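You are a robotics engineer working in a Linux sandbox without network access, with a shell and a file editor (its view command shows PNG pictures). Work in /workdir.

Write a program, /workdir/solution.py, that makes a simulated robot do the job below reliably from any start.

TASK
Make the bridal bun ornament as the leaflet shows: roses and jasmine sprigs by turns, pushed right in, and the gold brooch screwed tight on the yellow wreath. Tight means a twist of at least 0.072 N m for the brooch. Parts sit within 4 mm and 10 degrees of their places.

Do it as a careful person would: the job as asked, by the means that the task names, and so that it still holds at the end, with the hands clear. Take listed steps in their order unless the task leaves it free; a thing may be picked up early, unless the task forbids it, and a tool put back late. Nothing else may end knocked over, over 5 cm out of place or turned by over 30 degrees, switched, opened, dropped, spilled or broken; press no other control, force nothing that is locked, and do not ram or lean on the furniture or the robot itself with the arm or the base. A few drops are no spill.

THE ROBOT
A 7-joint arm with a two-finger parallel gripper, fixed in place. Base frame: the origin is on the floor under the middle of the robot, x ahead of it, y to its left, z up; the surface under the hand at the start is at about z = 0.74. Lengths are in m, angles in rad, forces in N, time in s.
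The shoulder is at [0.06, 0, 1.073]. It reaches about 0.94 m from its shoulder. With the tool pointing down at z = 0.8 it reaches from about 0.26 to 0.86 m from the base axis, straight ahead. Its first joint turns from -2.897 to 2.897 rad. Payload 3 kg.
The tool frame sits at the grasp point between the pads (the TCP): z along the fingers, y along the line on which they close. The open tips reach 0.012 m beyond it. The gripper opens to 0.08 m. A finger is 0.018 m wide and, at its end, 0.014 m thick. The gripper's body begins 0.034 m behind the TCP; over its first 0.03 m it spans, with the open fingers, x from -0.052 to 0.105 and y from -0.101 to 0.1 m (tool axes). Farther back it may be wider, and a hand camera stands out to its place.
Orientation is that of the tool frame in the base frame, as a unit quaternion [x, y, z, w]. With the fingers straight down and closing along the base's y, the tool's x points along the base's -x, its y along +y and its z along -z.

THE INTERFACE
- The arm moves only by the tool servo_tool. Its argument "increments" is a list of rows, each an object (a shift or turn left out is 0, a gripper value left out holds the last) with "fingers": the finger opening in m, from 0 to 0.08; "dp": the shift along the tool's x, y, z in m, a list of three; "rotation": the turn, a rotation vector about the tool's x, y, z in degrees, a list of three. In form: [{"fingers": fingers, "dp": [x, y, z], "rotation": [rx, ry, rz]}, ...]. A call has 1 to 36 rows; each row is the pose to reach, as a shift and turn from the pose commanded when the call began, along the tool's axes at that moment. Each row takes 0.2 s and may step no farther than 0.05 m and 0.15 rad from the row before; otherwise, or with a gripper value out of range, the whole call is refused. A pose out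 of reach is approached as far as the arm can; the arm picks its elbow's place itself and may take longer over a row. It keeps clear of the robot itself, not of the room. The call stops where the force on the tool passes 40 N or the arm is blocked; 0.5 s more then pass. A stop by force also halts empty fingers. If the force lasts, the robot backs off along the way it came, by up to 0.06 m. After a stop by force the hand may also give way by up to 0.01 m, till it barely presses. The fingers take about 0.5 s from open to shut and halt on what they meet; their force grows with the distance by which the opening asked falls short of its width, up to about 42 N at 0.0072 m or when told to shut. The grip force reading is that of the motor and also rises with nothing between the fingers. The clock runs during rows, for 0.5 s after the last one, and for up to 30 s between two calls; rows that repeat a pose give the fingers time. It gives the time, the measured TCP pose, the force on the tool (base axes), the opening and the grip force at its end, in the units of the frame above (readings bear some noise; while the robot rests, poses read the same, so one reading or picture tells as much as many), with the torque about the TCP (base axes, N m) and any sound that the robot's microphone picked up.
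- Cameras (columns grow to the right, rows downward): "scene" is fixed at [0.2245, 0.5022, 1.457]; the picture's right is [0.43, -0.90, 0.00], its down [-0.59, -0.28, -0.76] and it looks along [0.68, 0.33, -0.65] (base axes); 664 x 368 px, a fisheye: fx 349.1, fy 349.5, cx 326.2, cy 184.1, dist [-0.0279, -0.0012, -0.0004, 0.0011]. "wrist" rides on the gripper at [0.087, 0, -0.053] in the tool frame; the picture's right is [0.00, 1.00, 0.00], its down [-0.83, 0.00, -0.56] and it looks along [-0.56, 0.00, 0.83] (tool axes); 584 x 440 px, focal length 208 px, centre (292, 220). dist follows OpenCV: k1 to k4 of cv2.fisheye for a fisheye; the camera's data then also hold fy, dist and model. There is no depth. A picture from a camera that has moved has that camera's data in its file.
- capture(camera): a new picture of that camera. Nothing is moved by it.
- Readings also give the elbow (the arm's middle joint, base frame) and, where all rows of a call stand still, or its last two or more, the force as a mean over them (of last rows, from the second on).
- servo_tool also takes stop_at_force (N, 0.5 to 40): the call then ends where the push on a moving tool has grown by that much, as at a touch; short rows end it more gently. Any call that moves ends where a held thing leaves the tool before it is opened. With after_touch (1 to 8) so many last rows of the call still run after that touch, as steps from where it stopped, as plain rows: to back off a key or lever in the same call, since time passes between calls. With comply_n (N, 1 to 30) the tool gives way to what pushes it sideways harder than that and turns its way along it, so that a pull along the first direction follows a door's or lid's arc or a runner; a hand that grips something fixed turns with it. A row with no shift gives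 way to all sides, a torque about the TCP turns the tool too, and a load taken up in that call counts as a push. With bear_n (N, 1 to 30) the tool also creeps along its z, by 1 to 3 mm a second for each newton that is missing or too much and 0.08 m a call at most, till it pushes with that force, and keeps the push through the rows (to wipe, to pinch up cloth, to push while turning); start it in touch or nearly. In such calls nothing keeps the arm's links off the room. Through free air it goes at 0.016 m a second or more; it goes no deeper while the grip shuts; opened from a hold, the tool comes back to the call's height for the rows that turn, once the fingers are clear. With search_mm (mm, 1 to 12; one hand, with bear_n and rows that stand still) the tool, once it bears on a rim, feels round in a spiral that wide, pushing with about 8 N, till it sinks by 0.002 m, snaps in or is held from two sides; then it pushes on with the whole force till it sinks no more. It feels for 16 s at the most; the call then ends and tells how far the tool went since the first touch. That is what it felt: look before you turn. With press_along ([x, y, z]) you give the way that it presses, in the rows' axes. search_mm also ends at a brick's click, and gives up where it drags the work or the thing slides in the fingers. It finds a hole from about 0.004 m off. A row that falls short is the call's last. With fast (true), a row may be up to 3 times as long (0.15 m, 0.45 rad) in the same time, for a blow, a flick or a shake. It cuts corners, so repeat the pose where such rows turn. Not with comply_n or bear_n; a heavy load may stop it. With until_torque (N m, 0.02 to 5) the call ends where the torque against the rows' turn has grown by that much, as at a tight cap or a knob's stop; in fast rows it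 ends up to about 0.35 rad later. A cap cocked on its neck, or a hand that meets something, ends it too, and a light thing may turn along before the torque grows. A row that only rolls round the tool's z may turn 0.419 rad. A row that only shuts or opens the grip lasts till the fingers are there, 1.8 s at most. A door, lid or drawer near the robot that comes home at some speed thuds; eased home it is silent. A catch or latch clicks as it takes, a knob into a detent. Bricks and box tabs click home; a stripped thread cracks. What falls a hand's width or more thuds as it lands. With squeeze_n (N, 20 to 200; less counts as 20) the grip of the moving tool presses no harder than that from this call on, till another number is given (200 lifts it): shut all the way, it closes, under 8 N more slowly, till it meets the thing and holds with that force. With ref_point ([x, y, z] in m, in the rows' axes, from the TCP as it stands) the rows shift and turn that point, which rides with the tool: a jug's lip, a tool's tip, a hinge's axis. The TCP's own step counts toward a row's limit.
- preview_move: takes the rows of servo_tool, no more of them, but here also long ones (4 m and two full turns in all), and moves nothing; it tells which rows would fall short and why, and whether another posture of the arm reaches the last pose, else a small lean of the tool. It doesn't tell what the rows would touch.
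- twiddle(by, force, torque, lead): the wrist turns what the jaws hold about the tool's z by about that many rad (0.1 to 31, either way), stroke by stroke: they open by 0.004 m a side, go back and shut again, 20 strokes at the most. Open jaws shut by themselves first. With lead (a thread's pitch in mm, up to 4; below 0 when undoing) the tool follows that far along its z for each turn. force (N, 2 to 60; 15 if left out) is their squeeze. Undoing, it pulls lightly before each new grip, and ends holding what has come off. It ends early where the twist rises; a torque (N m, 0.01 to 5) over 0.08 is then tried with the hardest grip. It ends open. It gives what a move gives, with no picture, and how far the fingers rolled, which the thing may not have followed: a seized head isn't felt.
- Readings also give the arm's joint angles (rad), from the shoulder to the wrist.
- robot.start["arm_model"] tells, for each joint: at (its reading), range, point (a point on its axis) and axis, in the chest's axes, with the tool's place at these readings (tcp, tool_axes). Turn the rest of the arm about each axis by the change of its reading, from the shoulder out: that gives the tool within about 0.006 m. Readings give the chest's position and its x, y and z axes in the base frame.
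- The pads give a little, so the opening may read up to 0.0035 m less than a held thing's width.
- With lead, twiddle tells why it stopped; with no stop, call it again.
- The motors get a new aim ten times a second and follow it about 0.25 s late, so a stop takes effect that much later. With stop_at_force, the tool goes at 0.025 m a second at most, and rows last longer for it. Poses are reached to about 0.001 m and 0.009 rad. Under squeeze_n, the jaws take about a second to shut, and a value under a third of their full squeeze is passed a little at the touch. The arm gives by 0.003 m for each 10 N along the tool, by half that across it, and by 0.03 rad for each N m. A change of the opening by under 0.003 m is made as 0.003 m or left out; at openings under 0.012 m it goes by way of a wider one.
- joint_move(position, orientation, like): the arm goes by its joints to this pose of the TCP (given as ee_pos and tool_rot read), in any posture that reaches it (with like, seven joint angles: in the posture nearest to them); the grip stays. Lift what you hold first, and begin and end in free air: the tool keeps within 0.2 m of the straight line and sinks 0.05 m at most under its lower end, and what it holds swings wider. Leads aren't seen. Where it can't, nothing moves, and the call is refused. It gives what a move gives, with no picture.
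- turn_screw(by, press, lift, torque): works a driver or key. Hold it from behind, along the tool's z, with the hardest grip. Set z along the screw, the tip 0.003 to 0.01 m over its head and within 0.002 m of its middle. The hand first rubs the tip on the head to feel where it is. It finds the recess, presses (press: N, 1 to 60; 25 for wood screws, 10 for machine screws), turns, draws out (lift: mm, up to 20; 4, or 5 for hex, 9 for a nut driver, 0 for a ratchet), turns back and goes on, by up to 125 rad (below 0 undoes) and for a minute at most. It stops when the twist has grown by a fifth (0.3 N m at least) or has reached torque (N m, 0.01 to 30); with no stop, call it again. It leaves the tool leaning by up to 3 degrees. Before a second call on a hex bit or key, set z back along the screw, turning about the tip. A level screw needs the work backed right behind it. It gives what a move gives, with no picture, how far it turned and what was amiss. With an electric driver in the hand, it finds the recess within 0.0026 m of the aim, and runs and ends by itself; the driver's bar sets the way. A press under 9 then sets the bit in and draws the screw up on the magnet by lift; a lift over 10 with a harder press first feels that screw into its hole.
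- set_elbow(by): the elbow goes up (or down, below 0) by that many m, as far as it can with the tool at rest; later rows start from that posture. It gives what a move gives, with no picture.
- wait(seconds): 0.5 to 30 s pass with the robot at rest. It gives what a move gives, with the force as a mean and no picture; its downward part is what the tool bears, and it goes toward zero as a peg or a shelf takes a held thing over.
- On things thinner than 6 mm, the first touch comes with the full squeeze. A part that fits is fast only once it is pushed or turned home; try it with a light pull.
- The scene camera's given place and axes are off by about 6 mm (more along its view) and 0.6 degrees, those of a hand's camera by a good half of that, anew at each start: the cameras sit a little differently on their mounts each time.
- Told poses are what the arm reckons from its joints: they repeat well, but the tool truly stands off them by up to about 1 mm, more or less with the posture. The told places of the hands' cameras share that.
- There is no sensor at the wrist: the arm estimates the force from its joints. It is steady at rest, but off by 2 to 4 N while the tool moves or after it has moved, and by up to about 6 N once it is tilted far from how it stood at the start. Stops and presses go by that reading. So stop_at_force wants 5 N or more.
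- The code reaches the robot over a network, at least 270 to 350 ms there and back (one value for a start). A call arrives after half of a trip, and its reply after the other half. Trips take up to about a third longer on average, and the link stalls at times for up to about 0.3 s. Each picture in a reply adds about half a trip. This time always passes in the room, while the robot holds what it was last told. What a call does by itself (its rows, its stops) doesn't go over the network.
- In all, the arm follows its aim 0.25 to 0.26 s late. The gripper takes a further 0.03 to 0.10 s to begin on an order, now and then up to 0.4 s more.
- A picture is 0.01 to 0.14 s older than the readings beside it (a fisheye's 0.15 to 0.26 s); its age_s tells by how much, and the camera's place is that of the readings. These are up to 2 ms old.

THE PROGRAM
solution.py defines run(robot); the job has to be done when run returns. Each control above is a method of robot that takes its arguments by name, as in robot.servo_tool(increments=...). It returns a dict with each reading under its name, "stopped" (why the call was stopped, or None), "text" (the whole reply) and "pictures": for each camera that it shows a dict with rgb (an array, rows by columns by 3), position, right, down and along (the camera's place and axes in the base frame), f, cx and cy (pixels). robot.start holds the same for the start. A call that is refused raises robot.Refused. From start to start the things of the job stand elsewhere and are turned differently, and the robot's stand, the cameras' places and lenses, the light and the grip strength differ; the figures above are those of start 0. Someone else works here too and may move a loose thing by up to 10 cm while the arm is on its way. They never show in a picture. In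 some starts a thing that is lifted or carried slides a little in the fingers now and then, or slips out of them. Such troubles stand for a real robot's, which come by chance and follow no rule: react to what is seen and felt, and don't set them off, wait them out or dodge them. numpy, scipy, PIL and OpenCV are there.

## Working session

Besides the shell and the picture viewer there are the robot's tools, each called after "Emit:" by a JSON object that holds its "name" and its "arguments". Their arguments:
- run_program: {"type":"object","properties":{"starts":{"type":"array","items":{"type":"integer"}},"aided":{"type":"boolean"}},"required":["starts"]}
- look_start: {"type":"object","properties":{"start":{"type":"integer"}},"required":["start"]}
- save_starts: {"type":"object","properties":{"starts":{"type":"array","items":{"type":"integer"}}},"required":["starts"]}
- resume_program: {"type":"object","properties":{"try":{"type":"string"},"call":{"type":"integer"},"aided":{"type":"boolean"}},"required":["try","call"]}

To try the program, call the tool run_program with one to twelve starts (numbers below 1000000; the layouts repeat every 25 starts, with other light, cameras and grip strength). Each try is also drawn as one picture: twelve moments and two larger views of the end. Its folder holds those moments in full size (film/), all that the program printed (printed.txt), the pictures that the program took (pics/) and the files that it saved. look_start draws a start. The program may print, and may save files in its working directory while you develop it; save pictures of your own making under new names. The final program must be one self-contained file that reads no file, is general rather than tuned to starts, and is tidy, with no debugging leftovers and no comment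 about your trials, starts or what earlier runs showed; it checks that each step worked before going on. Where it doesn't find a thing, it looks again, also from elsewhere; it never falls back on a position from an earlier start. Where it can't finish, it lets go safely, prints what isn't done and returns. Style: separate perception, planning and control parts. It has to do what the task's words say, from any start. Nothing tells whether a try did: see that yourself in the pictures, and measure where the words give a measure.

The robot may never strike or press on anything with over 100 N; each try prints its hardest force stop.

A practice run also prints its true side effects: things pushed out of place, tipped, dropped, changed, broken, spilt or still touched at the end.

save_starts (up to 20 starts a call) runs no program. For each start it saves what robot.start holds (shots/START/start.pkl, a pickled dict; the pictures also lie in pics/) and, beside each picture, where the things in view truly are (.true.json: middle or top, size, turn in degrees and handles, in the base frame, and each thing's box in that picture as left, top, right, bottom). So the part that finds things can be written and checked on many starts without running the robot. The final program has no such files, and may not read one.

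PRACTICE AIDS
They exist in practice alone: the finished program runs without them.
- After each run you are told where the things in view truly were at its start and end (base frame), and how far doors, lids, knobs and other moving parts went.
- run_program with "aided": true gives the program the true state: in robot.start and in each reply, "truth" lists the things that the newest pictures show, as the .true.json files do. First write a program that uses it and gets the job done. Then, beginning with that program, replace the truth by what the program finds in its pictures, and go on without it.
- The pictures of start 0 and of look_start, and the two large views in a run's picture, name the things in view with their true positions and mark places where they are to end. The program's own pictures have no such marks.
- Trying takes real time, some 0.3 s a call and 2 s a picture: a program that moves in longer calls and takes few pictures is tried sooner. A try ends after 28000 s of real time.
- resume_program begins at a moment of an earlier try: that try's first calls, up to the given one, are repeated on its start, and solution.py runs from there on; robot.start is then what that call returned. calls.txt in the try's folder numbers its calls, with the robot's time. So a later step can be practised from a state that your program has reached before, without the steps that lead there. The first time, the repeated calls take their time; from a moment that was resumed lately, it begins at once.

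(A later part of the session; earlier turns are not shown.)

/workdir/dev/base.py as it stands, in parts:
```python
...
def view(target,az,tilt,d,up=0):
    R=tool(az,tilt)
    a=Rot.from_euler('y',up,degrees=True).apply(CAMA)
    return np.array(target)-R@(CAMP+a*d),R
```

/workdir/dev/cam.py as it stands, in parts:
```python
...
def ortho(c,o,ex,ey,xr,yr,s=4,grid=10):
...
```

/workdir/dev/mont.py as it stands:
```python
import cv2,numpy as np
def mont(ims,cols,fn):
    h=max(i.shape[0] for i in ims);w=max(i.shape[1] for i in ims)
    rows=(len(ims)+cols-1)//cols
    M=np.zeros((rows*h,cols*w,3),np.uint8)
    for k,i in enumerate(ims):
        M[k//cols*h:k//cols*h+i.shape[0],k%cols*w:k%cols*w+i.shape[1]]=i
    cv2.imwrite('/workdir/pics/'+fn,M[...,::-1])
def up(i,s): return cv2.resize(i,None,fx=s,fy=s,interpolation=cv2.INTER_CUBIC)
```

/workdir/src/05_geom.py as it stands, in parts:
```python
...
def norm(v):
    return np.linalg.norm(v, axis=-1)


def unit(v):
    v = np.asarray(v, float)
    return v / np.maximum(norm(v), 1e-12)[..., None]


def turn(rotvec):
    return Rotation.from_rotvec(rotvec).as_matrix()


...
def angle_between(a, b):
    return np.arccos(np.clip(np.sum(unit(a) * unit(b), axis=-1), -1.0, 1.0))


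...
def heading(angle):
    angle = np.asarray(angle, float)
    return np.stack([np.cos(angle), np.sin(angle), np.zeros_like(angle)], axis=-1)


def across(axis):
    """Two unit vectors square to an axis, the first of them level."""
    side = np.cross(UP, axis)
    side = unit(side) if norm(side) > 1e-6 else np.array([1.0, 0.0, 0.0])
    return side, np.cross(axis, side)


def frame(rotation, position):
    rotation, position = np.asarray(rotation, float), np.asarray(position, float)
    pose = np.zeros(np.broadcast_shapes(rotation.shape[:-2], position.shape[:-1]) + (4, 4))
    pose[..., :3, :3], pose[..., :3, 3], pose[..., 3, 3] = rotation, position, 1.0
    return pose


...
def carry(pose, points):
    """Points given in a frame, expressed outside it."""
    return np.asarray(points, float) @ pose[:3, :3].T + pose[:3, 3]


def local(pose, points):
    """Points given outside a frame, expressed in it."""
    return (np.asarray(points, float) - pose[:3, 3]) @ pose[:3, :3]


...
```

Emit:
{"name": "run_program", "arguments": {"starts": [0,1,2,3,4,5,6,7], "aided": true}}

```text
start 0: the program ran to its end; ended at 31 s after 17 calls; force stops 0; side effects: none; picture: runs/008_start0/film.png
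truly, at the start (base frame, m): rose pin middle [0.274, 0.438, 0.766], turned -33.0 degrees; jasmine sprig middle [0.467, 0.449, 0.78], turned -5.0 degrees; rose pin middle [0.142, 0.662, 0.765], turned -47.0 degrees; jasmine sprig middle [0.334, 0.783, 0.749], turned 102.0 degrees; rose pin middle [0.098, 0.724, 0.757], turned -12.0 degrees; jasmine sprig middle [0.28, 0.787, 0.765], turned -144.0 degrees; rose pin middle [0.527, 0.3, 0.765], turned -171.0 degrees; jasmine sprig middle [0.398, 0.413, 0.778], turned -86.0 degrees; rose pin middle [0.23, 0.828, 0.765], turned 6.0 degrees; jasmine sprig middle [0.471, 0.32, 0.765], turned -56.0 degrees; crown wreath middle [0.177, 0.739, 0.768], turned -45.0 degrees; brooch middle [0.563, 0.354, 0.771], turned 135.0 degrees; bun pad middle [0.379, 0.552, 0.793], turned -45.0 degrees; bun board middle [0.372, 0.544, 0.759], turned -45.0 degrees
truly, at the end (base frame, m): rose pin middle [0.274, 0.438, 0.766], turned -33.0 degrees; jasmine sprig middle [0.467, 0.449, 0.78], turned -5.0 degrees; rose pin middle [0.142, 0.662, 0.765], turned -47.0 degrees; jasmine sprig middle [0.334, 0.783, 0.749], turned 102.0 degrees; rose pin middle [0.098, 0.724, 0.757], turned -12.0 degrees; jasmine sprig middle [0.28, 0.787, 0.765], turned -144.0 degrees; rose pin middle [0.527, 0.3, 0.765], turned -171.0 degrees; jasmine sprig middle [0.398, 0.413, 0.778], turned -86.0 degrees; rose pin middle [0.23, 0.828, 0.765], turned 6.0 degrees; jasmine sprig middle [0.471, 0.32, 0.765], turned -56.0 degrees; crown wreath middle [0.177, 0.739, 0.768], turned -45.0 degrees; brooch middle [0.563, 0.354, 0.771], turned 135.0 degrees; bun pad middle [0.379, 0.552, 0.793], turned -45.0 degrees; bun board middle [0.372, 0.544, 0.759], turned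 -45.0 degrees; bun ornament leaflet middle [0.559, 0.745, 0.873], turned -44.0 degrees

start 1: the program ran to its end; ended at 32 s after 17 calls; force stops 0; side effects: none; picture: runs/008_start1/film.png
truly, at the start (base frame, m): rose pin middle [0.725, 0.285, 0.753], turned 166.0 degrees; jasmine sprig middle [0.475, 0.407, 0.765], turned 52.0 degrees; rose pin middle [0.327, 0.72, 0.778], turned -44.0 degrees; jasmine sprig middle [0.511, 0.662, 0.766], turned 54.0 degrees; rose pin middle [0.275, 0.433, 0.766], turned 154.0 degrees; jasmine sprig middle [0.297, 0.725, 0.765], turned -54.0 degrees; rose pin middle [0.416, 0.322, 0.756], turned -95.0 degrees; jasmine sprig middle [0.355, 0.344, 0.749], turned -171.0 degrees; rose pin middle [0.342, 0.39, 0.749], turned 79.0 degrees; jasmine sprig middle [0.507, 0.306, 0.765], turned -161.0 degrees; crown wreath middle [0.213, 0.704, 0.768], turned -45.0 degrees; brooch middle [0.598, 0.318, 0.771], turned 135.0 degrees
truly, at the end (base frame, m): rose pin middle [0.725, 0.285, 0.753], turned 166.0 degrees; jasmine sprig middle [0.475, 0.407, 0.765], turned 52.0 degrees; rose pin middle [0.327, 0.72, 0.778], turned -44.0 degrees; jasmine sprig middle [0.511, 0.662, 0.766], turned 54.0 degrees; rose pin middle [0.275, 0.433, 0.766], turned 154.0 degrees; jasmine sprig middle [0.297, 0.725, 0.765], turned -54.0 degrees; rose pin middle [0.416, 0.322, 0.756], turned -95.0 degrees; jasmine sprig middle [0.355, 0.344, 0.749], turned -171.0 degrees; rose pin middle [0.342, 0.39, 0.749], turned 79.0 degrees; crown wreath middle [0.213, 0.704, 0.768], turned -45.0 degrees; brooch middle [0.598, 0.318, 0.771], turned 135.0 degrees; bun pad middle [0.414, 0.516, 0.793], turned -45.0 degrees;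 bun board middle [0.407, 0.509, 0.759], turned -45.0 degrees; bun ornament leaflet middle [0.603, 0.736, 0.873], turned -55.0 degrees

start 2: the program ran to its end; ended at 31 s after 17 calls; force stops 0; side effects: none; picture: runs/008_start2/film.png
truly, at the start (base frame, m): rose pin middle [0.653, 0.366, 0.756], turned 10.0 degrees; jasmine sprig middle [0.548, 0.437, 0.765], turned 124.0 degrees; rose pin middle [0.293, 0.436, 0.749], turned 49.0 degrees; jasmine sprig middle [0.402, 0.747, 0.765], turned -37.0 degrees; rose pin middle [0.367, 0.694, 0.765], turned -140.0 degrees; jasmine sprig middle [0.308, 0.717, 0.765], turned -16.0 degrees; rose pin middle [0.405, 0.321, 0.753], turned 28.0 degrees; jasmine sprig middle [0.4, 0.406, 0.766], turned 83.0 degrees; rose pin middle [0.458, 0.688, 0.765], turned -131.0 degrees; jasmine sprig middle [0.51, 0.366, 0.765], turned -125.0 degrees; crown wreath middle [0.213, 0.774, 0.768], turned -45.0 degrees; brooch middle [0.598, 0.389, 0.771], turned 135.0 degrees
truly, at the end (base frame, m): rose pin middle [0.653, 0.366, 0.756], turned 10.0 degrees; jasmine sprig middle [0.548, 0.437, 0.765], turned 124.0 degrees; rose pin middle [0.293, 0.436, 0.749], turned 49.0 degrees; jasmine sprig middle [0.402, 0.747, 0.765], turned -37.0 degrees; rose pin middle [0.367, 0.694, 0.765], turned -140.0 degrees; jasmine sprig middle [0.308, 0.717, 0.765], turned -16.0 degrees; rose pin middle [0.405, 0.321, 0.753], turned 28.0 degrees; jasmine sprig middle [0.4, 0.406, 0.766], turned 83.0 degrees; rose pin middle [0.458, 0.688, 0.765], turned -131.0 degrees; jasmine sprig middle [0.51, 0.366, 0.765], turned -125.0 degrees; crown wreath middle [0.213, 0.774, 0.768], turned -45.0 degrees; brooch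 middle [0.598, 0.389, 0.771], turned 135.0 degrees; bun pad middle [0.414, 0.587, 0.793], turned -45.0 degrees; bun board middle [0.407, 0.58, 0.759], turned -45.0 degrees; bun ornament leaflet middle [0.595, 0.789, 0.873], turned -51.0 degrees

start 3: the program ran to its end; ended at 31 s after 17 calls; force stops 0; side effects: none; picture: runs/008_start3/film.png
truly, at the start (base frame, m): rose pin middle [0.324, 0.452, 0.753], turned -65.0 degrees; jasmine sprig middle [0.467, 0.52, 0.78], turned -5.0 degrees; rose pin middle [0.371, 0.825, 0.753], turned 84.0 degrees; jasmine sprig middle [0.318, 0.732, 0.765], turned 122.0 degrees; rose pin middle [0.271, 0.572, 0.765], turned -160.0 degrees; jasmine sprig middle [0.304, 0.82, 0.765], turned -37.0 degrees; rose pin middle [0.508, 0.362, 0.765], turned 48.0 degrees; jasmine sprig middle [0.391, 0.439, 0.757], turned -97.0 degrees; rose pin middle [0.506, 0.651, 0.756], turned 44.0 degrees; jasmine sprig middle [0.446, 0.379, 0.765], turned 151.0 degrees; crown wreath middle [0.177, 0.81, 0.768], turned -45.0 degrees; brooch middle [0.563, 0.424, 0.771], turned 135.0 degrees
truly, at the end (base frame, m): rose pin middle [0.324, 0.452, 0.753], turned -65.0 degrees; jasmine sprig middle [0.467, 0.52, 0.78], turned -5.0 degrees; rose pin middle [0.371, 0.825, 0.753], turned 84.0 degrees; jasmine sprig middle [0.318, 0.732, 0.765], turned 122.0 degrees; rose pin middle [0.271, 0.572, 0.765], turned -160.0 degrees; jasmine sprig middle [0.304, 0.82, 0.765], turned -37.0 degrees; rose pin middle [0.508, 0.362, 0.765], turned 48.0 degrees; jasmine sprig middle [0.391, 0.439, 0.757], turned -97.0 degrees; rose pin middle [0.506, 0.651, 0.756], turned 44.0 degrees; jasmine sprig middle [0.446, 0.379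, 0.765], turned 151.0 degrees; crown wreath middle [0.177, 0.81, 0.768], turned -45.0 degrees; brooch middle [0.563, 0.424, 0.771], turned 135.0 degrees; bun pad middle [0.379, 0.622, 0.793], turned -45.0 degrees; bun board middle [0.372, 0.615, 0.759], turned -45.0 degrees; bun ornament leaflet middle [0.597, 0.81, 0.873], turned -34.0 degrees

start 4: the program ran to its end; ended at 34 s after 17 calls; force stops 0; side effects: none; picture: runs/008_start4/film.png
truly, at the start (base frame, m): rose pin middle [0.579, 0.29, 0.765], turned -174.0 degrees; jasmine sprig middle [0.523, 0.411, 0.765], turned 149.0 degrees; rose pin middle [0.359, 0.483, 0.765], turned -105.0 degrees; jasmine sprig middle [0.425, 0.694, 0.765], turned 156.0 degrees; rose pin middle [0.155, 0.803, 0.764], turned 176.0 degrees; jasmine sprig middle [0.364, 0.782, 0.757], turned 154.0 degrees; rose pin middle [0.688, 0.386, 0.765], turned -138.0 degrees; jasmine sprig middle [0.544, 0.366, 0.765], turned -118.0 degrees; rose pin middle [0.419, 0.347, 0.749], turned 2.0 degrees; jasmine sprig middle [0.441, 0.311, 0.766], turned 112.0 degrees; crown wreath middle [0.248, 0.739, 0.768], turned -45.0 degrees; brooch middle [0.634, 0.354, 0.771], turned 135.0 degrees; bun pad middle [0.45, 0.552, 0.793], turned -45.0 degrees; bun board middle [0.443, 0.544, 0.759], turned -45.0 degrees
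truly, at the end (base frame, m): rose pin middle [0.579, 0.29, 0.765], turned -174.0 degrees; jasmine sprig middle [0.523, 0.411, 0.765], turned 149.0 degrees; rose pin middle [0.359, 0.483, 0.765], turned -105.0 degrees; jasmine sprig middle [0.425, 0.694, 0.765], turned 156.0 degrees; rose pin middle [0.155, 0.803, 0.764], turned 176.0 degrees; jasmine sprig middle [0.364, 0.782, 0.757], turned 154.0 degrees; rose pin middle [0.688, 0.386, 0.765], turned -138.0 degrees; jasmine sprig middle [0.544, 0.366, 0.765], turned -118.0 degrees; rose pin middle [0.419, 0.347, 0.749], turned 2.0 degrees; jasmine sprig middle [0.441, 0.311, 0.766], turned 112.0 degrees; crown wreath middle [0.248, 0.739, 0.768], turned -45.0 degrees; brooch middle [0.634, 0.354, 0.771], turned 135.0 degrees; bun pad middle [0.45, 0.552, 0.793], turned -45.0 degrees; bun board middle [0.443, 0.544, 0.759], turned -45.0 degrees; bun ornament leaflet middle [0.651, 0.717, 0.873], turned -47.0 degrees

start 5: the program ran to its end; ended at 31 s after 17 calls; force stops 0; side effects: none; picture: runs/008_start5/film.png
truly, at the start (base frame, m): rose pin middle [0.405, 0.742, 0.749], turned 67.0 degrees; jasmine sprig middle [0.518, 0.404, 0.765], turned 167.0 degrees; rose pin middle [0.01, 0.742, 0.764], turned 158.0 degrees; jasmine sprig middle [0.439, 0.669, 0.749], turned -47.0 degrees; rose pin middle [0.15, 0.491, 0.764], turned 16.0 degrees; jasmine sprig middle [0.309, 0.846, 0.749], turned 171.0 degrees; rose pin middle [0.505, 0.277, 0.765], turned -15.0 degrees; jasmine sprig middle [0.429, 0.277, 0.766], turned -80.0 degrees; rose pin middle [0.095, 0.643, 0.764], turned 132.0 degrees; jasmine sprig middle [0.454, 0.315, 0.765], turned 142.0 degrees; crown wreath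 middle [0.177, 0.739, 0.768], turned -45.0 degrees; brooch middle [0.563, 0.354, 0.771], turned 135.0 degrees
truly, at the end (base frame, m): rose pin middle [0.405, 0.742, 0.749], turned 67.0 degrees; jasmine sprig middle [0.518, 0.404, 0.765], turned 167.0 degrees; rose pin middle [0.01, 0.742, 0.764], turned 158.0 degrees; jasmine sprig middle [0.439, 0.669, 0.749], turned -47.0 degrees; jasmine sprig middle [0.309, 0.846, 0.749], turned 171.0 degrees; rose pin middle [0.505, 0.277, 0.765], turned -15.0 degrees; jasmine sprig middle [0.429, 0.277, 0.766], turned -80.0 degrees; rose pin middle [0.095, 0.643, 0.764], turned 132.0 degrees; jasmine sprig middle [0.454, 0.315, 0.765], turned 142.0 degrees; crown wreath middle [0.177, 0.739, 0.768], turned -45.0 degrees; brooch middle [0.563, 0.354, 0.771], turned 135.0 degrees; bun pad middle [0.379, 0.552, 0.793], turned -45.0 degrees; bun board middle [0.372, 0.544, 0.759], turned -45.0 degrees; bun ornament leaflet middle [0.569, 0.766, 0.873], turned -40.0 degrees

start 6: the program ran to its end; ended at 30 s after 17 calls; force stops 0; side effects: none; picture: runs/008_start6/film.png
truly, at the start (base frame, m): rose pin middle [0.712, 0.378, 0.765], turned -141.0 degrees; jasmine sprig middle [0.503, 0.457, 0.765], turned -94.0 degrees; rose pin middle [0.304, 0.477, 0.764], turned -75.0 degrees; jasmine sprig middle [0.392, 0.731, 0.765], turned -120.0 degrees; rose pin middle [0.223, 0.661, 0.765], turned -48.0 degrees; jasmine sprig middle [0.318, 0.725, 0.765], turned -36.0 degrees; rose pin middle [0.302, 0.612, 0.765], turned 91.0 degrees; jasmine sprig middle [0.437, 0.327, 0.766], turned -55.0 degrees; rose pin middle [0.369, 0.449, 0.756], turned -131.0 degrees; jasmine sprig middle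 [0.556, 0.298, 0.765], turned -144.0 degrees; crown wreath middle [0.248, 0.739, 0.768], turned -45.0 degrees; brooch middle [0.634, 0.354, 0.771], turned 135.0 degrees; bun pad middle [0.45, 0.552, 0.793], turned -45.0 degrees; bun board middle [0.443, 0.544, 0.759], turned -45.0 degrees
truly, at the end (base frame, m): rose pin middle [0.712, 0.378, 0.765], turned -141.0 degrees; jasmine sprig middle [0.503, 0.457, 0.765], turned -94.0 degrees; rose pin middle [0.304, 0.477, 0.764], turned -75.0 degrees; jasmine sprig middle [0.392, 0.731, 0.765], turned -120.0 degrees; rose pin middle [0.223, 0.661, 0.765], turned -48.0 degrees; jasmine sprig middle [0.318, 0.725, 0.765], turned -36.0 degrees; rose pin middle [0.302, 0.612, 0.765], turned 91.0 degrees; jasmine sprig middle [0.437, 0.327, 0.766], turned -55.0 degrees; rose pin middle [0.369, 0.449, 0.756], turned -131.0 degrees; jasmine sprig middle [0.556, 0.298, 0.765], turned -144.0 degrees; crown wreath middle [0.248, 0.739, 0.768], turned -45.0 degrees; brooch middle [0.634, 0.354, 0.771], turned 135.0 degrees; bun pad middle [0.45, 0.552, 0.793], turned -45.0 degrees; bun board middle [0.443, 0.544, 0.759], turned -45.0 degrees; bun ornament leaflet middle [0.653, 0.73, 0.873], turned -37.0 degrees

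start 7: the program ran to its end; ended at 30 s after 17 calls; force stops 0; side effects: none; picture: runs/008_start7/film.png
truly, at the start (base frame, m): rose pin middle [0.291, 0.429, 0.762], turned -45.0 degrees; jasmine sprig middle [0.503, 0.414, 0.78], turned -5.0 degrees; rose pin middle [0.321, 0.4, 0.764], turned 9.0 degrees; jasmine sprig middle [0.367, 0.744, 0.766], turned 76.0 degrees; rose pin middle [0.412, 0.307, 0.749], turned -109.0 degrees; jasmine sprig middle [0.32, 0.737, 0.765], turned 23.0 degrees; rose pin middle [0.699, 0.23, 0.766], turned -164.0 degrees; jasmine sprig middle [0.445, 0.34, 0.765], turned 78.0 degrees; rose pin middle [0.08, 0.735, 0.749], turned -145.0 degrees; jasmine sprig middle [0.443, 0.274, 0.752], turned 31.0 degrees; crown wreath middle [0.213, 0.704, 0.768], turned -45.0 degrees; brooch middle [0.598, 0.318, 0.771], turned 135.0 degrees
truly, at the end (base frame, m): rose pin middle [0.291, 0.429, 0.762], turned -45.0 degrees; jasmine sprig middle [0.503, 0.414, 0.78], turned -5.0 degrees; rose pin middle [0.321, 0.4, 0.764], turned 9.0 degrees; jasmine sprig middle [0.367, 0.744, 0.766], turned 76.0 degrees; rose pin middle [0.412, 0.307, 0.749], turned -109.0 degrees; jasmine sprig middle [0.32, 0.737, 0.765], turned 23.0 degrees; rose pin middle [0.699, 0.23, 0.766], turned -164.0 degrees; jasmine sprig middle [0.445, 0.34, 0.765], turned 78.0 degrees; rose pin middle [0.08, 0.735, 0.749], turned -145.0 degrees; jasmine sprig middle [0.443, 0.274, 0.752], turned 31.0 degrees; crown wreath middle [0.213, 0.704, 0.768], turned -45.0 degrees; brooch middle [0.598, 0.318, 0.771], turned 135.0 degrees; bun pad middle [0.414, 0.516, 0.793], turned -45.0 degrees; bun board middle [0.407, 0.509, 0.759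], turned -45.0 degrees; bun ornament leaflet middle [0.615, 0.716, 0.873], turned -39.0 degrees
```

```bash
cd /workdir; python3 - <<'E'
import pickle,sys
sys.path.insert(0,'dev')
from mont import *;from cam import *
ims=[]
for s,ks in ((1,(0,1,4)),(2,(0,3,5)),(3,(0,1,6)),(6,(0,3,7))):
    L=pickle.load(open(f'runs/008_start{s}/log.pkl','rb'))
    ims+=[L[k][1]['pictures']['wrist']['rgb'][:380] for k in ks]
mont(ims,3,'m1.png')
for q0,T0,T1,q1 in pickle.load(open('runs/008_start3/J.pkl','rb')): print(q1)
E
```

```text
[0.934, 0.199, 0.347, 1.888, -0.129, 0.81, -0.578]
[0.702, 0.052, 0.468, 2.225, -0.098, 0.433, -2.63]
[1.155, 0.672, 0.387, 1.536, -0.44, 0.625, -2.19]
[0.721, 0.307, 0.408, 2.128, -0.342, 0.36, -2.541]
[0.349, 0.208, 0.346, 2.267, -0.173, 0.298, -3.1]
[1.037, 0.487, 0.0, 2.159, -0.504, -0.03, -2.382]
[1.311, 0.534, -0.183, 1.798, 0.103, 0.565, -1.36]
[1.466, 0.644, -0.445, 1.58, 0.333, 0.906, 0.044]
[1.655, 0.654, -0.661, 1.78, 0.681, 0.646, 1.25]
```

View /workdir/pics/m1.png

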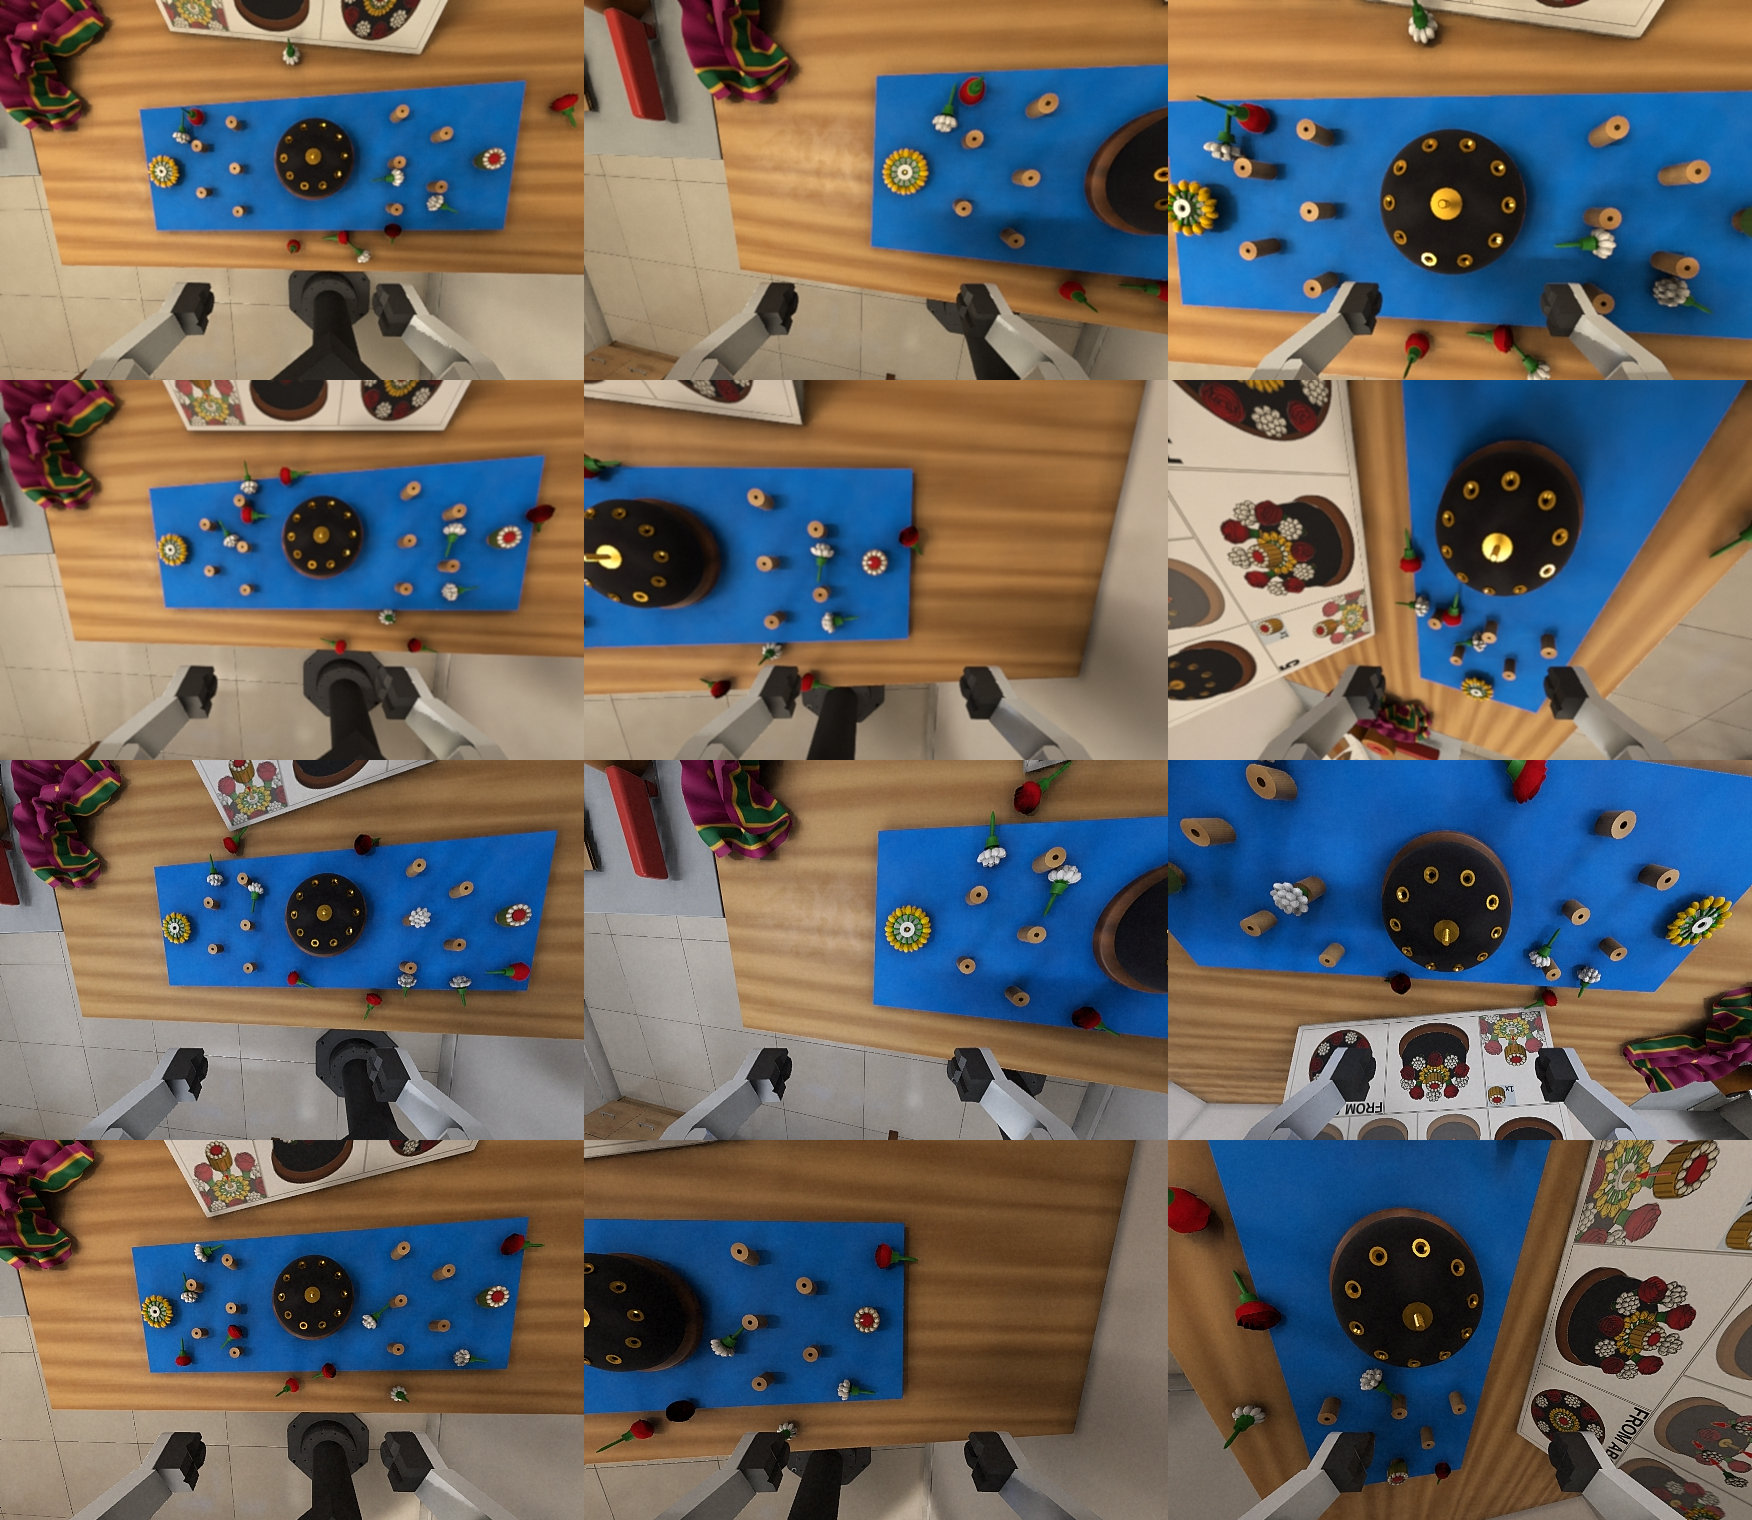

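```bash
cd /workdir; python3 - <<'E'
import pickle,sys
sys.path.insert(0,'dev')
from mont import *;from cam import *
L=pickle.load(open('runs/004_start0/log.pkl','rb'))
P=lambda k:L[k][1]['pictures']['wrist']
ex=np.array([1,-1,0])/2**.5;ey=np.array([1,1,0])/2**.5
b=np.array([0.379,0.552,0.752])
ims=[ortho(P(1),b+[0,0,0.055],ex,-ey,(-70,70),(-70,70),5),ortho(P(7),b,ex,[0,0,-1],(-70,70),(-110,30),5)]
mont(ims,2,'m1.png')
E
```

```text
(no output)
```

View /workdir/pics/m1.png

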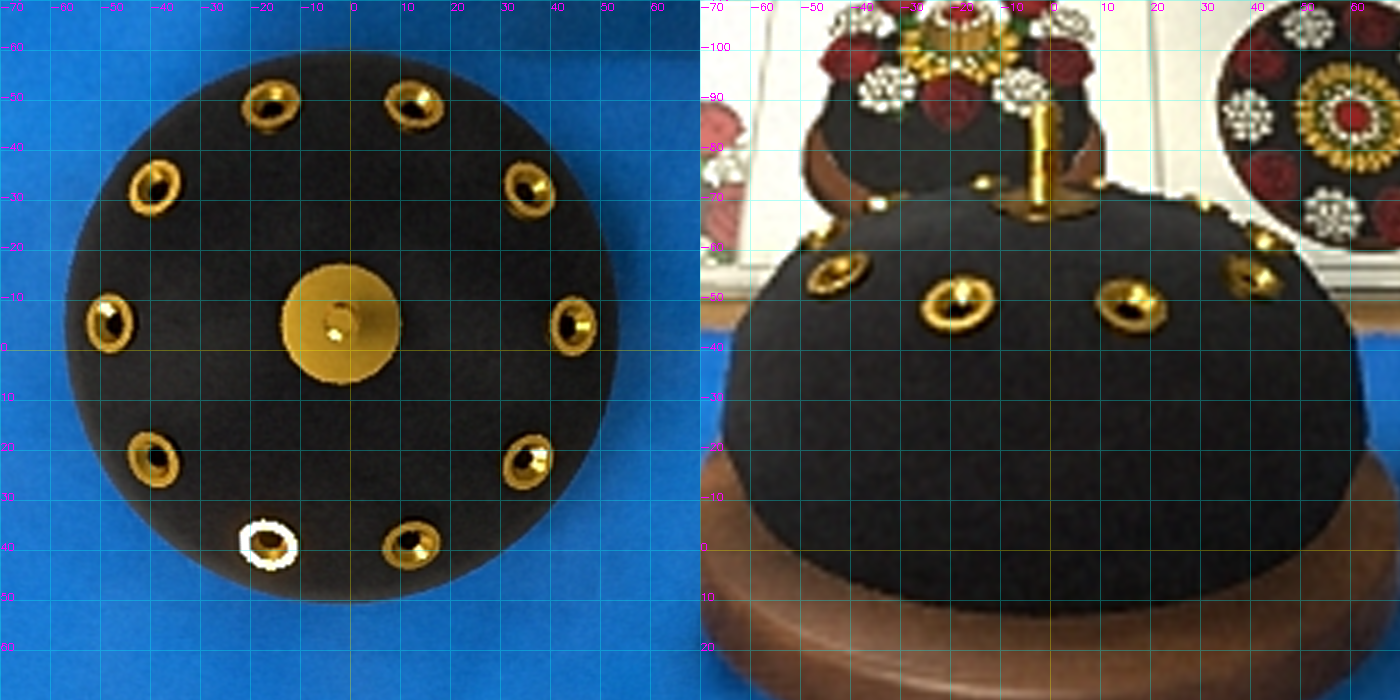

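```bash
cd /workdir; cat > src/03_const.py <<'E'
# =============================================================================
# The parts' measures (m). The board frame lies in the middle of the board's top face,
# x along the board and y away from the robot. A pin's places count along its axis from
# the middle of the head, towards the bloom.
# =============================================================================

TABLE_Z = 0.74
BOARD_HALF = np.array([0.32, 0.115])
BOARD_THICK = 0.012

HOLDERS = np.array([(side * x, y, 0.026) for side in (-1, 1) for x, y in
                    ((0.135, -0.075), (0.135, 0.0), (0.135, 0.075), (0.2, -0.04), (0.2, 0.04))])
HOLDER_RADIUS, HOLDER_BORE = 0.009, 0.003

BUN_ON_BOARD = np.array([0.0, 0.01, 0.0])
EYELET_RING, EYELET_HEIGHT, EYELET_RIM = 0.0455, 0.055, 0.0058
EYELET_LEAN = np.radians(25.0)
PLATE_HEIGHT, PLATE_RADIUS, POST_HEIGHT = 0.066, 0.011, 0.082

E
cat > src/10_view.py <<'E'
# =============================================================================
# Perception
# =============================================================================

class Mount:
    """How far the wrist camera truly sits off its told place; shared by all views."""

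    def __init__(self):
        self.error = np.zeros(6)

    @property
    def correction(self):
        return frame(turn(self.error[3:]), self.error[:3])


class View:
    """A picture of the wrist camera with the means to measure in it."""

    def __init__(self, picture, mount, tool, opening):
        self.rgb = np.asarray(picture["rgb"], np.float32)
        axes = np.column_stack([picture["right"], picture["down"], picture["along"]])
        self.told = frame(Rotation.from_matrix(axes).as_matrix(), picture["position"])
        self.focal = float(picture["f"])
        self.middle = np.array([picture["cx"], picture["cy"]]) - 0.5
        self.mount, self.tool, self.opening = mount, tool, opening

    @property
    def pose(self):
        return self.told @ self.mount.correction

    @property
    def eye(self):
        return self.pose[:3, 3]

    def project(self, points):
        inner = local(self.pose, points)
        return self.middle + self.focal * inner[..., :2] / np.maximum(inner[..., 2:], 1e-3)

    def rays(self, pixels):
        flat = (np.asarray(pixels, float) - self.middle) / self.focal
        return unit(np.concatenate([flat, np.ones_like(flat[..., :1])], -1)) @ self.pose[:3, :3].T

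    def on_level(self, pixels, height):
        """Where the pixels' rays meet a level plane."""
        rays, eye = self.rays(pixels), self.eye
        return eye + rays * (height - eye[2]) / np.minimum(rays[..., 2:], -1e-3)

    def at_pixels(self, pixels, image=None):
        image = self.rgb if image is None else image
        where = [pixels[..., 1], pixels[..., 0]]
        if image.ndim == 2:
            return ndimage.map_coordinates(image, where, order=1, mode="nearest")
        return np.stack([self.at_pixels(pixels, image[..., k]) for k in range(image.shape[2])], -1)

    def sample(self, points, image=None):
        return self.at_pixels(self.project(points), image)

    def shows(self, points):
        """Which points fall in the picture and are not behind the hand."""
        pixels = self.project(points)
        inside = np.all((pixels > 3) & (pixels < np.array(self.rgb.shape[1::-1]) - 4), axis=-1)
        eye = local(self.tool, self.eye)
        return inside & ~hand_hides(eye, local(self.tool, points), self.opening)


def hand_hides(eye, points, opening):
    """Which points (tool frame) the fingers or the gripper's body hide from the camera."""
    low, high = hand_boxes(opening)
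    way = (points - eye)[..., None, :]
    way = np.where(np.abs(way) < 1e-9, 1e-9, way)
    first = (low[:SIGHT_BOXES] - 0.001 - eye) / way
    second = (high[:SIGHT_BOXES] + 0.001 - eye) / way
    enter, leave = np.minimum(first, second).max(-1), np.maximum(first, second).min(-1)
    return np.any((enter < leave) & (enter < 1.0) & (leave > 0.0), axis=-1)


def is_blue(rgb):
    red, green, blue = np.moveaxis(rgb, -1, 0)
    return (blue > 1.9 * red + 8) & (blue > 1.15 * green) & (green > red)


def find_board(view):
    """The board's frame and whether all of it shows; (None, False) if none of it does."""
    mask = cv2.morphologyEx(is_blue(view.rgb).astype(np.uint8), cv2.MORPH_OPEN, np.ones((3, 3)))
    count, labels, stats, _ = cv2.connectedComponentsWithStats(mask)
    top = TABLE_Z + BOARD_THICK
    for label in sorted(range(1, count), key=lambda k: -stats[k, cv2.CC_STAT_AREA])[:3]:
        points = view.on_level(np.argwhere(labels == label)[:, ::-1], top)
        corners = cv2.boxPoints(cv2.minAreaRect(np.float32(points[:, :2] * 1000))) / 1000
        long_side, short_side = sorted(np.diff(corners[:3], axis=0), key=lambda s: -norm(s))
        size, middle = norm(np.array([long_side, short_side])), corners.mean(0)
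        if len(points) < 400 or norm(middle) > 1.2 or np.any(size > 2 * BOARD_HALF + 0.2):
            continue
        yaw = np.arctan2(long_side[1], long_side[0])
        if heading(yaw + np.pi / 2)[:2] @ middle < 0:
            yaw += np.pi
        whole = np.all(np.abs(size - 2 * BOARD_HALF) < 0.03)
        return frame(turn(yaw * UP), [*middle, top]), bool(whole)
    return None, False


def find_circle(view, centre, normal, radius, reach, contrast):
    """The middle of a round edge near `centre`, in the circle's plane, or None.
    `contrast` weighs the colours so that the inside is brighter than the outside."""
    first, second = across(normal)
    angles = np.linspace(0, 2 * np.pi, 32, endpoint=False)
    spokes = np.column_stack([np.cos(angles), np.sin(angles)])
    plane = np.array([first, second])
    if not view.shows(centre + radius * spokes @ plane).all():
        return None
    if angle_between(view.eye - centre, normal) > np.radians(58):
        return None
    step = 0.00025
    half = int((radius + reach + 0.003) / step)
    grid = np.stack(np.meshgrid(*[np.arange(-half, half + 1) * step] * 2, indexing="ij"), -1)
    patch = ndimage.gaussian_filter(view.sample(centre + grid @ plane) @ np.array(contrast), 1.2)
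    slope = np.stack(np.gradient(patch), -1)
    soft = slope / np.sqrt(norm(slope)[..., None] + 0.5)
    span = int(reach / step)
    votes = np.zeros((2 * span + 1, 2 * span + 1))
    for spoke in spokes:
        i, j = np.round(half - span + spoke * radius / step).astype(int)
        votes -= soft[i:i + 2 * span + 1, j:j + 2 * span + 1] @ spoke
    middle = (np.array(np.unravel_index(votes.argmax(), votes.shape)) - span) * step
    radii = radius + np.linspace(-0.0015, 0.0015, 31)
    design = np.column_stack([spokes, np.ones(len(spokes))])
    for _ in range(2):
        where = (middle + radii[None, :, None] * spokes[:, None]) / step + half
        fall = -sum(spokes[:, k:k + 1] * ndimage.map_coordinates(
            slope[..., k], [where[..., 0], where[..., 1]], order=1) for k in (0, 1))
        peak = np.maximum(fall - 0.6 * fall.max(1, keepdims=True), 0) + 1e-9
        edges = peak @ radii / peak.sum(1)
        good = fall.max(1) > 0.6
        for limit in (0.0008, 0.0005, 0.0005):
            if good.sum() < 20:
                return None
            fit = np.linalg.lstsq(design[good], edges[good], rcond=None)[0]
            good = (fall.max(1) > 0.6) & (np.abs(design @ fit - edges) < limit)
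        middle = middle + fit[:2]
    if abs(fit[2] - radius) > 0.0008:
        return None
    find_circle.last=(edges,good,spokes)
    return centre + middle @ plane


def eyelets():
    """The eyelets' mouths and outward axes in the bun's frame."""
    outward = heading(np.arange(10) * np.pi / 5)
    return (outward * EYELET_RING + UP * EYELET_HEIGHT,
            outward * np.sin(EYELET_LEAN) + UP * np.cos(EYELET_LEAN))


def bun_marks(view, bun, reach, free=range(10)):
    """Sightings (view, point in the bun's frame, pixel) of the free eyelets."""
    marks = []
    mouths, axes = eyelets()
    for k in free:
        seen = find_circle(view, carry(bun, mouths[k]), bun[:3, :3] @ axes[k], EYELET_RIM,
                           reach, (0.7, 0.3, 0.0))
        if seen is not None:
            marks.append((view, mouths[k], view.project(seen)))
    return marks


def holder_marks(view, board, reach):
    """Sightings (view, point in the board's frame, pixel) of the holders' bores."""
    marks = []
    for top in HOLDERS:
        if norm(carry(board, top) - view.eye) < 0.33:
            seen = find_circle(view, carry(board, top), UP, HOLDER_BORE, reach, (-0.6, -0.4, 0.0))
            if seen is not None:
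                marks.append((view, top, view.project(seen)))
    return marks


E
cat > src/06_hand.py <<'E'
SIGHT_BOXES = 7


def hand_boxes(opening):
    """The hand as boxes in the tool frame (low corners, high corners): the two finger
    tips, the rest of the fingers, the body, what is mounted on it, and the flange."""
    gap = opening / 2
    finger = [((-0.009, gap, -0.006), (0.009, gap + 0.015, 0.0124)),
              ((-0.01, gap + 0.003, -0.013), (0.01, gap + 0.021, -0.005)),
              ((-0.0105, gap + 0.003, -0.034), (0.0105, gap + 0.0265, -0.013))]
    boxes = []
    for low, high in finger:
        boxes += [(low, high), ((low[0], -high[1], low[2]), (high[0], -low[1], high[2]))]
    boxes += [((-0.02, -0.103, -0.108), (0.02, 0.102, -0.034)),
              ((-0.03, -0.09, -0.11), (0.03, 0.09, -0.06)),
              ((-0.052, -0.017, -0.082), (-0.02, 0.017, -0.044)),
              ((0.071, -0.017, -0.085), (0.109, 0.017, -0.047)),
              ((0.02, -0.008, -0.1), (0.08, 0.008, -0.066)),
              ((-0.045, -0.093, -0.156), (0.045, 0.1, -0.108))]
    boxes = np.array(boxes)
    return boxes[:, 0], boxes[:, 1]


E
cat > dev/lib.py <<'E'
import glob,pickle,sys,json,time
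sys.path.insert(0,'/workdir/dev')
for _f in sorted(glob.glob('/workdir/src/*.py')): exec(compile(open(_f).read(),_f,'exec'))
from mont import *
np.set_printoptions(precision=4,suppress=True,linewidth=170)
def load(run):
    L=pickle.load(open(f'/workdir/runs/{run}/log.pkl','rb'));m=Mount();V=[]
    for t,o in L:
        p=o['pictures']['wrist']
        if 'last' in o:
            l=o['last'];tool=frame(Rotation.from_quat(l['tool_rot']).as_matrix(),l['ee_pos']);w=l['grip_width']
        else:
            c=frame(np.column_stack([p['right'],p['down'],p['along']]),p['position'])
            tool=c@np.linalg.inv(frame(np.column_stack([[0,1,0],[-.828,0,-.561],[-.561,0,.828]]),[0.086,0.001,-0.055]));w=0.08
        v=View(p,m,tool,w);v.tag=t;v.truth=o.get('truth');V.append(v)
    return V,m
E
cat > dev/ba.py <<'E'
exec(open('/workdir/dev/lib.py').read())
data=[]
for run in [f'008_start{s}' for s in range(8)]+['004_start0']:
    V,m=load(run)
    board,whole=find_board(V[0])
    bun=board@frame(np.eye(3),BUN_ON_BOARD)
    def un(x): return board@frame(turn(x[9]*UP),x[6:9]),bun@frame(turn(x[13]*UP),x[10:13])
    x=np.zeros(16)
    ed=[];eh=[]
    for reach in (0.012,0.003):
        b1,b2=un(x)
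        H=sum([holder_marks(v,b1,reach) for v in V],[]);E=sum([bun_marks(v,b2,reach) for v in V if norm(v.eye-b2[:3,3])<0.32],[])
        f0=V[0].focal
        def res(x):
            m.error=x[:6];b1,b2=un(x)
            for v in V: v.focal=207.8*(1+x[15])
            return np.concatenate([v.project(carry(b1,p))-u for v,p,u in H]+[v.project(carry(b2,p*[1+x[14],1+x[14],1]))-u for v,p,u in E])
        r=least_squares(res,x,loss='cauchy',f_scale=1 if reach>0.01 else 0.4,x_scale=0.001);x=r.x
    e=res(x).reshape(-1,2);b1,b2=un(x)
    tb=[t for t in V[0].truth if t['name']=='bun pad'][0]['centre']
    print(run,whole,len(H),len(E),'rms',np.median(norm(e[:len(H)])).round(2),np.median(norm(e[len(H):])).round(2),(norm(e)>1.5).sum(),'mount',(x[:3]*1000).round(1),np.degrees(x[3:6]).round(2),'f',x[15].round(4),'ring',(EYELET_RING*(1+x[14])).round(5),'bz',b1[2,3].round(4),'bun rel',(local(b1,b2[:3,3])*1000).round(1),'err',((b2[:2,3]-tb[:2])*1000).round(1),np.degrees(np.arctan2(b2[1,0],b2[0,0])).round(2))
    # plate, holders
    A=[];bb=[];rr=[]
    for v in V:
        s=find_circle(v,carry(b2,UP*PLATE_HEIGHT),UP,PLATE_RADIUS,0.004,(.7,.3,0))
        if s is not None:
            d=unit(s-v.eye);M=np.eye(3)-np.outer(d,d);A.append(M);bb.append(M@s);rr.append(find_circle.last[0][find_circle.last[1]].mean())
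    print('   plate',len(A),local(b2,np.linalg.lstsq(np.vstack(A),np.concatenate(bb),rcond=None)[0])*1000,np.mean(rr))
    data.append((V,m,b1,b2))
    pickle.dump((m.error,b1,b2),open(f'/workdir/runs/{run}/cal.pkl','wb'))
for lean in (15,20,22,25,28,30,35):
    EYELET_LEAN=np.radians(lean);mo,ax=eyelets();c=[];r=[]
    for V,m,b1,b2 in data[-2:]:
        for v in V:
            if norm(v.eye-b2[:3,3])>0.25: continue
            for k in range(10):
                if find_circle(v,carry(b2,mo[k]),b2[:3,:3]@ax[k],EYELET_RIM,0.002,(.7,.3,0)) is not None:
                    e,g,s=find_circle.last;c.append(np.mean((e[g]-e[g].mean())*(s[g,0]**2-s[g,1]**2)));r.append(e[g].mean())
    print(lean,len(c),np.mean(c)*1000,np.mean(r))
r=[]
for V,m,b1,b2 in data:
    for v in V:
        for h in HOLDERS:
            if norm(carry(b1,h)-v.eye)<0.2 and find_circle(v,carry(b1,h),UP,HOLDER_BORE,0.002,(-.6,-.4,0)) is not None: r.append(find_circle.last[0].mean())
print('bore',np.mean(r))
E
python3 dev/ba.py
```

```text
008_start0 True 42 45 rms 0.21 0.18 4 mount [-1.8 -6.1  1.1] [ 0.05  0.18 -0.35] f 0.0033 ring 0.04476 bz 0.7516 bun rel [0.1 9.9 2.1] err [-0.7 -0.3] -44.96
   plate 6 [-0.0552  0.0054 61.2748] 0.0107794995435175
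008_start1 True 7 47 rms 0.21 0.22 0 mount [-1.5 -2.1 -0.6] [-0.28 -0.14 -0.04] f 0.0121 ring 0.04459 bz 0.751 bun rel [-0.  10.   2.8] err [-0.6  0.3] -45.12
   plate 6 [ 0.0135 -0.0851 61.3069] 0.011015570863147998
008_start2 True 12 45 rms 0.15 0.15 0 mount [-2.7 -3.3  2.7] [-0.12 -0.43  0.21] f -0.0055 ring 0.04478 bz 0.7516 bun rel [ 0.2 10.   1.4] err [ 0.1 -0.2] -45.29
   plate 7 [ 0.0513  0.2678 61.5083] 0.011182004416378342
008_start3 True 42 45 rms 0.14 0.1 3 mount [ 1.2 -3.6  1.8] [0.04 0.01 0.04] f -0.0002 ring 0.04492 bz 0.7527 bun rel [-0.1 10.   1.4] err [-0.   0.6] -44.98
   plate 7 [ 0.0227  0.005  61.0651] 0.010809887274078092
008_start4 True 6 47 rms 0.14 0.21 0 mount [ 0.7 -2.3  5.5] [ 0.23 -0.02  0.26] f 0.0012 ring 0.0448 bz 0.7518 bun rel [0.5 9.9 1.7] err [-0.6  0.1] -44.95
   plate 6 [ 0.0902  0.0649 61.3244] 0.011141814807307637
008_start5 True 7 45 rms 0.1 0.15 0 mount [-1.9 -3.6 -8. ] [ 0.22 -0.11  0.1 ] f -0.0009 ring 0.04473 bz 0.752 bun rel [0.  9.8 1.9] err [-0.  -0.1] -45.04
   plate 7 [ 0.0118  0.0619 61.3963] 0.011093892830134499
008_start6 True 47 48 rms 0.12 0.11 0 mount [-1.3 -2.5 11.5] [-0.01 -0.1   0.19] f 0.0011 ring 0.04485 bz 0.7517 bun rel [ 0.2 10.   1.7] err [-0.1 -0.2] -45.0
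   plate 6 [-0.0578 -0.0025 61.2404] 0.010733963714378137
008_start7 True 8 46 rms 0.11 0.12 1 mount [ 4.  -3.1 -1.2] [-0.05  0.29 -0.27] f -0.0088 ring 0.04487 bz 0.7515 bun rel [-0.1  9.9  1.1] err [0.8 0.4] -44.92
   plate 6 [-0.0113  0.0556 61.4009] 0.011077020289001755
004_start0 True 68 66 rms 0.33 0.25 4 mount [-1.7 -6.1  2.2] [ 0.05  0.15 -0.42] f -0.0029 ring 0.04476 bz 0.7521 bun rel [0.  9.9 1.8] err [-0.6 -0.3] -44.85
   plate 8 [ 0.0205  0.1075 60.841 ] 0.010684236020060817
15 102 0.10018480160506586 0.005477549319652067
20 105 0.05480664140415413 0.0056080333678402835
22 104 0.030314106660961855 0.00566497201291845
25 100 -0.010470467612618948 0.005753117950215673
28 94 -0.05550448118668678 0.005840356988039759
30 91 -0.08197728911826281 0.005894200432086474
35 65 -0.0991646279733011 0.00597771742165125
bore 0.0025029090316706693
```

```bash
cd /workdir; sed -i 's/= 0.0455, 0.055, 0.0058/= 0.0448, 0.0567, 0.00575/; s/= 0.066, 0.011, 0.082/= 0.063, 0.011, 0.082/; s/= 0.009, 0.003$/= 0.009, 0.0024/' src/03_const.py; sed -i 's/207.8\*(1+x\[15\])/207.8/' dev/ba.py; python3 dev/ba.py | grep -E "start|bore" | cut -c1-200
python3 - <<'E'
exec(open('/workdir/dev/lib.py').read())
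from cam import ortho
V,m=load('004_start0');m.error,b1,b2=pickle.load(open('runs/004_start0/cal.pkl','rb'))
def cd(v):
    T=v.pose;return dict(rgb=v.rgb.astype(np.uint8),position=T[:3,3],right=T[:3,0],down=T[:3,1],along=T[:3,2],f=v.focal,cx=292,cy=220)
ims=[]
for k,tip,head in ((11,(202+(1037-900)/2.5,90+141/2.5),(202+(1185-900)/2.5,90+250/2.5)),(13,(202+207/2.5,90+(663-350)/2.5),(202+240/2.5,90+(485-350)/2.5))):
    v=V[k];t=v.on_level(np.array(tip)-.5,0.765);h=v.on_level(np.array(head)-.5,0.765);a=unit(h-t)
    print(t+a*0.026,local(frame(np.column_stack([a,np.cross(UP,a),UP]),t),v.eye))
    ims.append(ortho(cd(v),t,a,np.cross(a,UP),(-6,58),(-18,18),14,grid=2))
mont(ims,2,'m1.png')
E
```

```text
008_start0 True 45 45 rms 0.22 0.16 4 mount [-1.8 -6.1  1.9] [ 0.06  0.17 -0.35] f 0.0 ring 0.04471 bz 0.7516 bun rel [0.1 9.9 0.4] err [-0.7 -0.3] -44.97
008_start1 True 44 47 rms 0.21 0.28 0 mount [-1.7 -2.1  1.7] [-0.22 -0.05 -0.25] f 0.0 ring 0.04461 bz 0.751 bun rel [-0.1  9.9  0.6] err [-0.5  0.3] -44.91
008_start2 True 45 45 rms 0.17 0.2 0 mount [-2.8 -3.4  2. ] [-0.15 -0.32 -0.09] f 0.0 ring 0.04476 bz 0.7513 bun rel [-0.1 10.  -0.1] err [ 0.3 -0.2] -44.98
008_start3 True 43 46 rms 0.14 0.1 3 mount [ 1.2 -3.5  1.7] [0.04 0.01 0.04] f 0.0 ring 0.04493 bz 0.7527 bun rel [-0.1 10.  -0.3] err [-0.   0.6] -44.99
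008_start4 True 46 47 rms 0.2 0.22 0 mount [ 1.2 -2.2  5.6] [ 0.24 -0.15  0.19] f 0.0 ring 0.04476 bz 0.7523 bun rel [ 0.2  9.9 -0.2] err [-0.6  0.1] -44.92
008_start5 True 42 45 rms 0.1 0.16 0 mount [-2.  -3.8 -8.5] [ 0.16 -0.06  0.02] f 0.0 ring 0.04479 bz 0.7524 bun rel [ 0.1  9.9 -0.1] err [-0.  -0.2] -44.95
008_start6 True 47 48 rms 0.11 0.11 0 mount [-1.3 -2.5 11.7] [-0.01 -0.1   0.19] f 0.0 ring 0.04483 bz 0.7517 bun rel [ 0.2 10.   0.1] err [-0.1 -0.2] -45.01
008_start7 True 40 47 rms 0.19 0.15 4 mount [ 4.1 -3.1 -2.2] [-0.03  0.25 -0.21] f 0.0 ring 0.04478 bz 0.7509 bun rel [-0.1  9.9 -0. ] err [0.8 0.5] -44.98
004_start0 True 73 66 rms 0.36 0.24 7 mount [-1.7 -6.1  1.8] [ 0.02  0.14 -0.41] f 0.0 ring 0.04475 bz 0.7521 bun rel [0.  9.9 0.2] err [-0.6 -0.3] -44.87
bore 0.0024654950071320765
[0.5271 0.3003 0.765 ] [0.0233 0.0023 0.1287]
[0.4708 0.3205 0.765 ] [0.0301 0.0014 0.1286]
```

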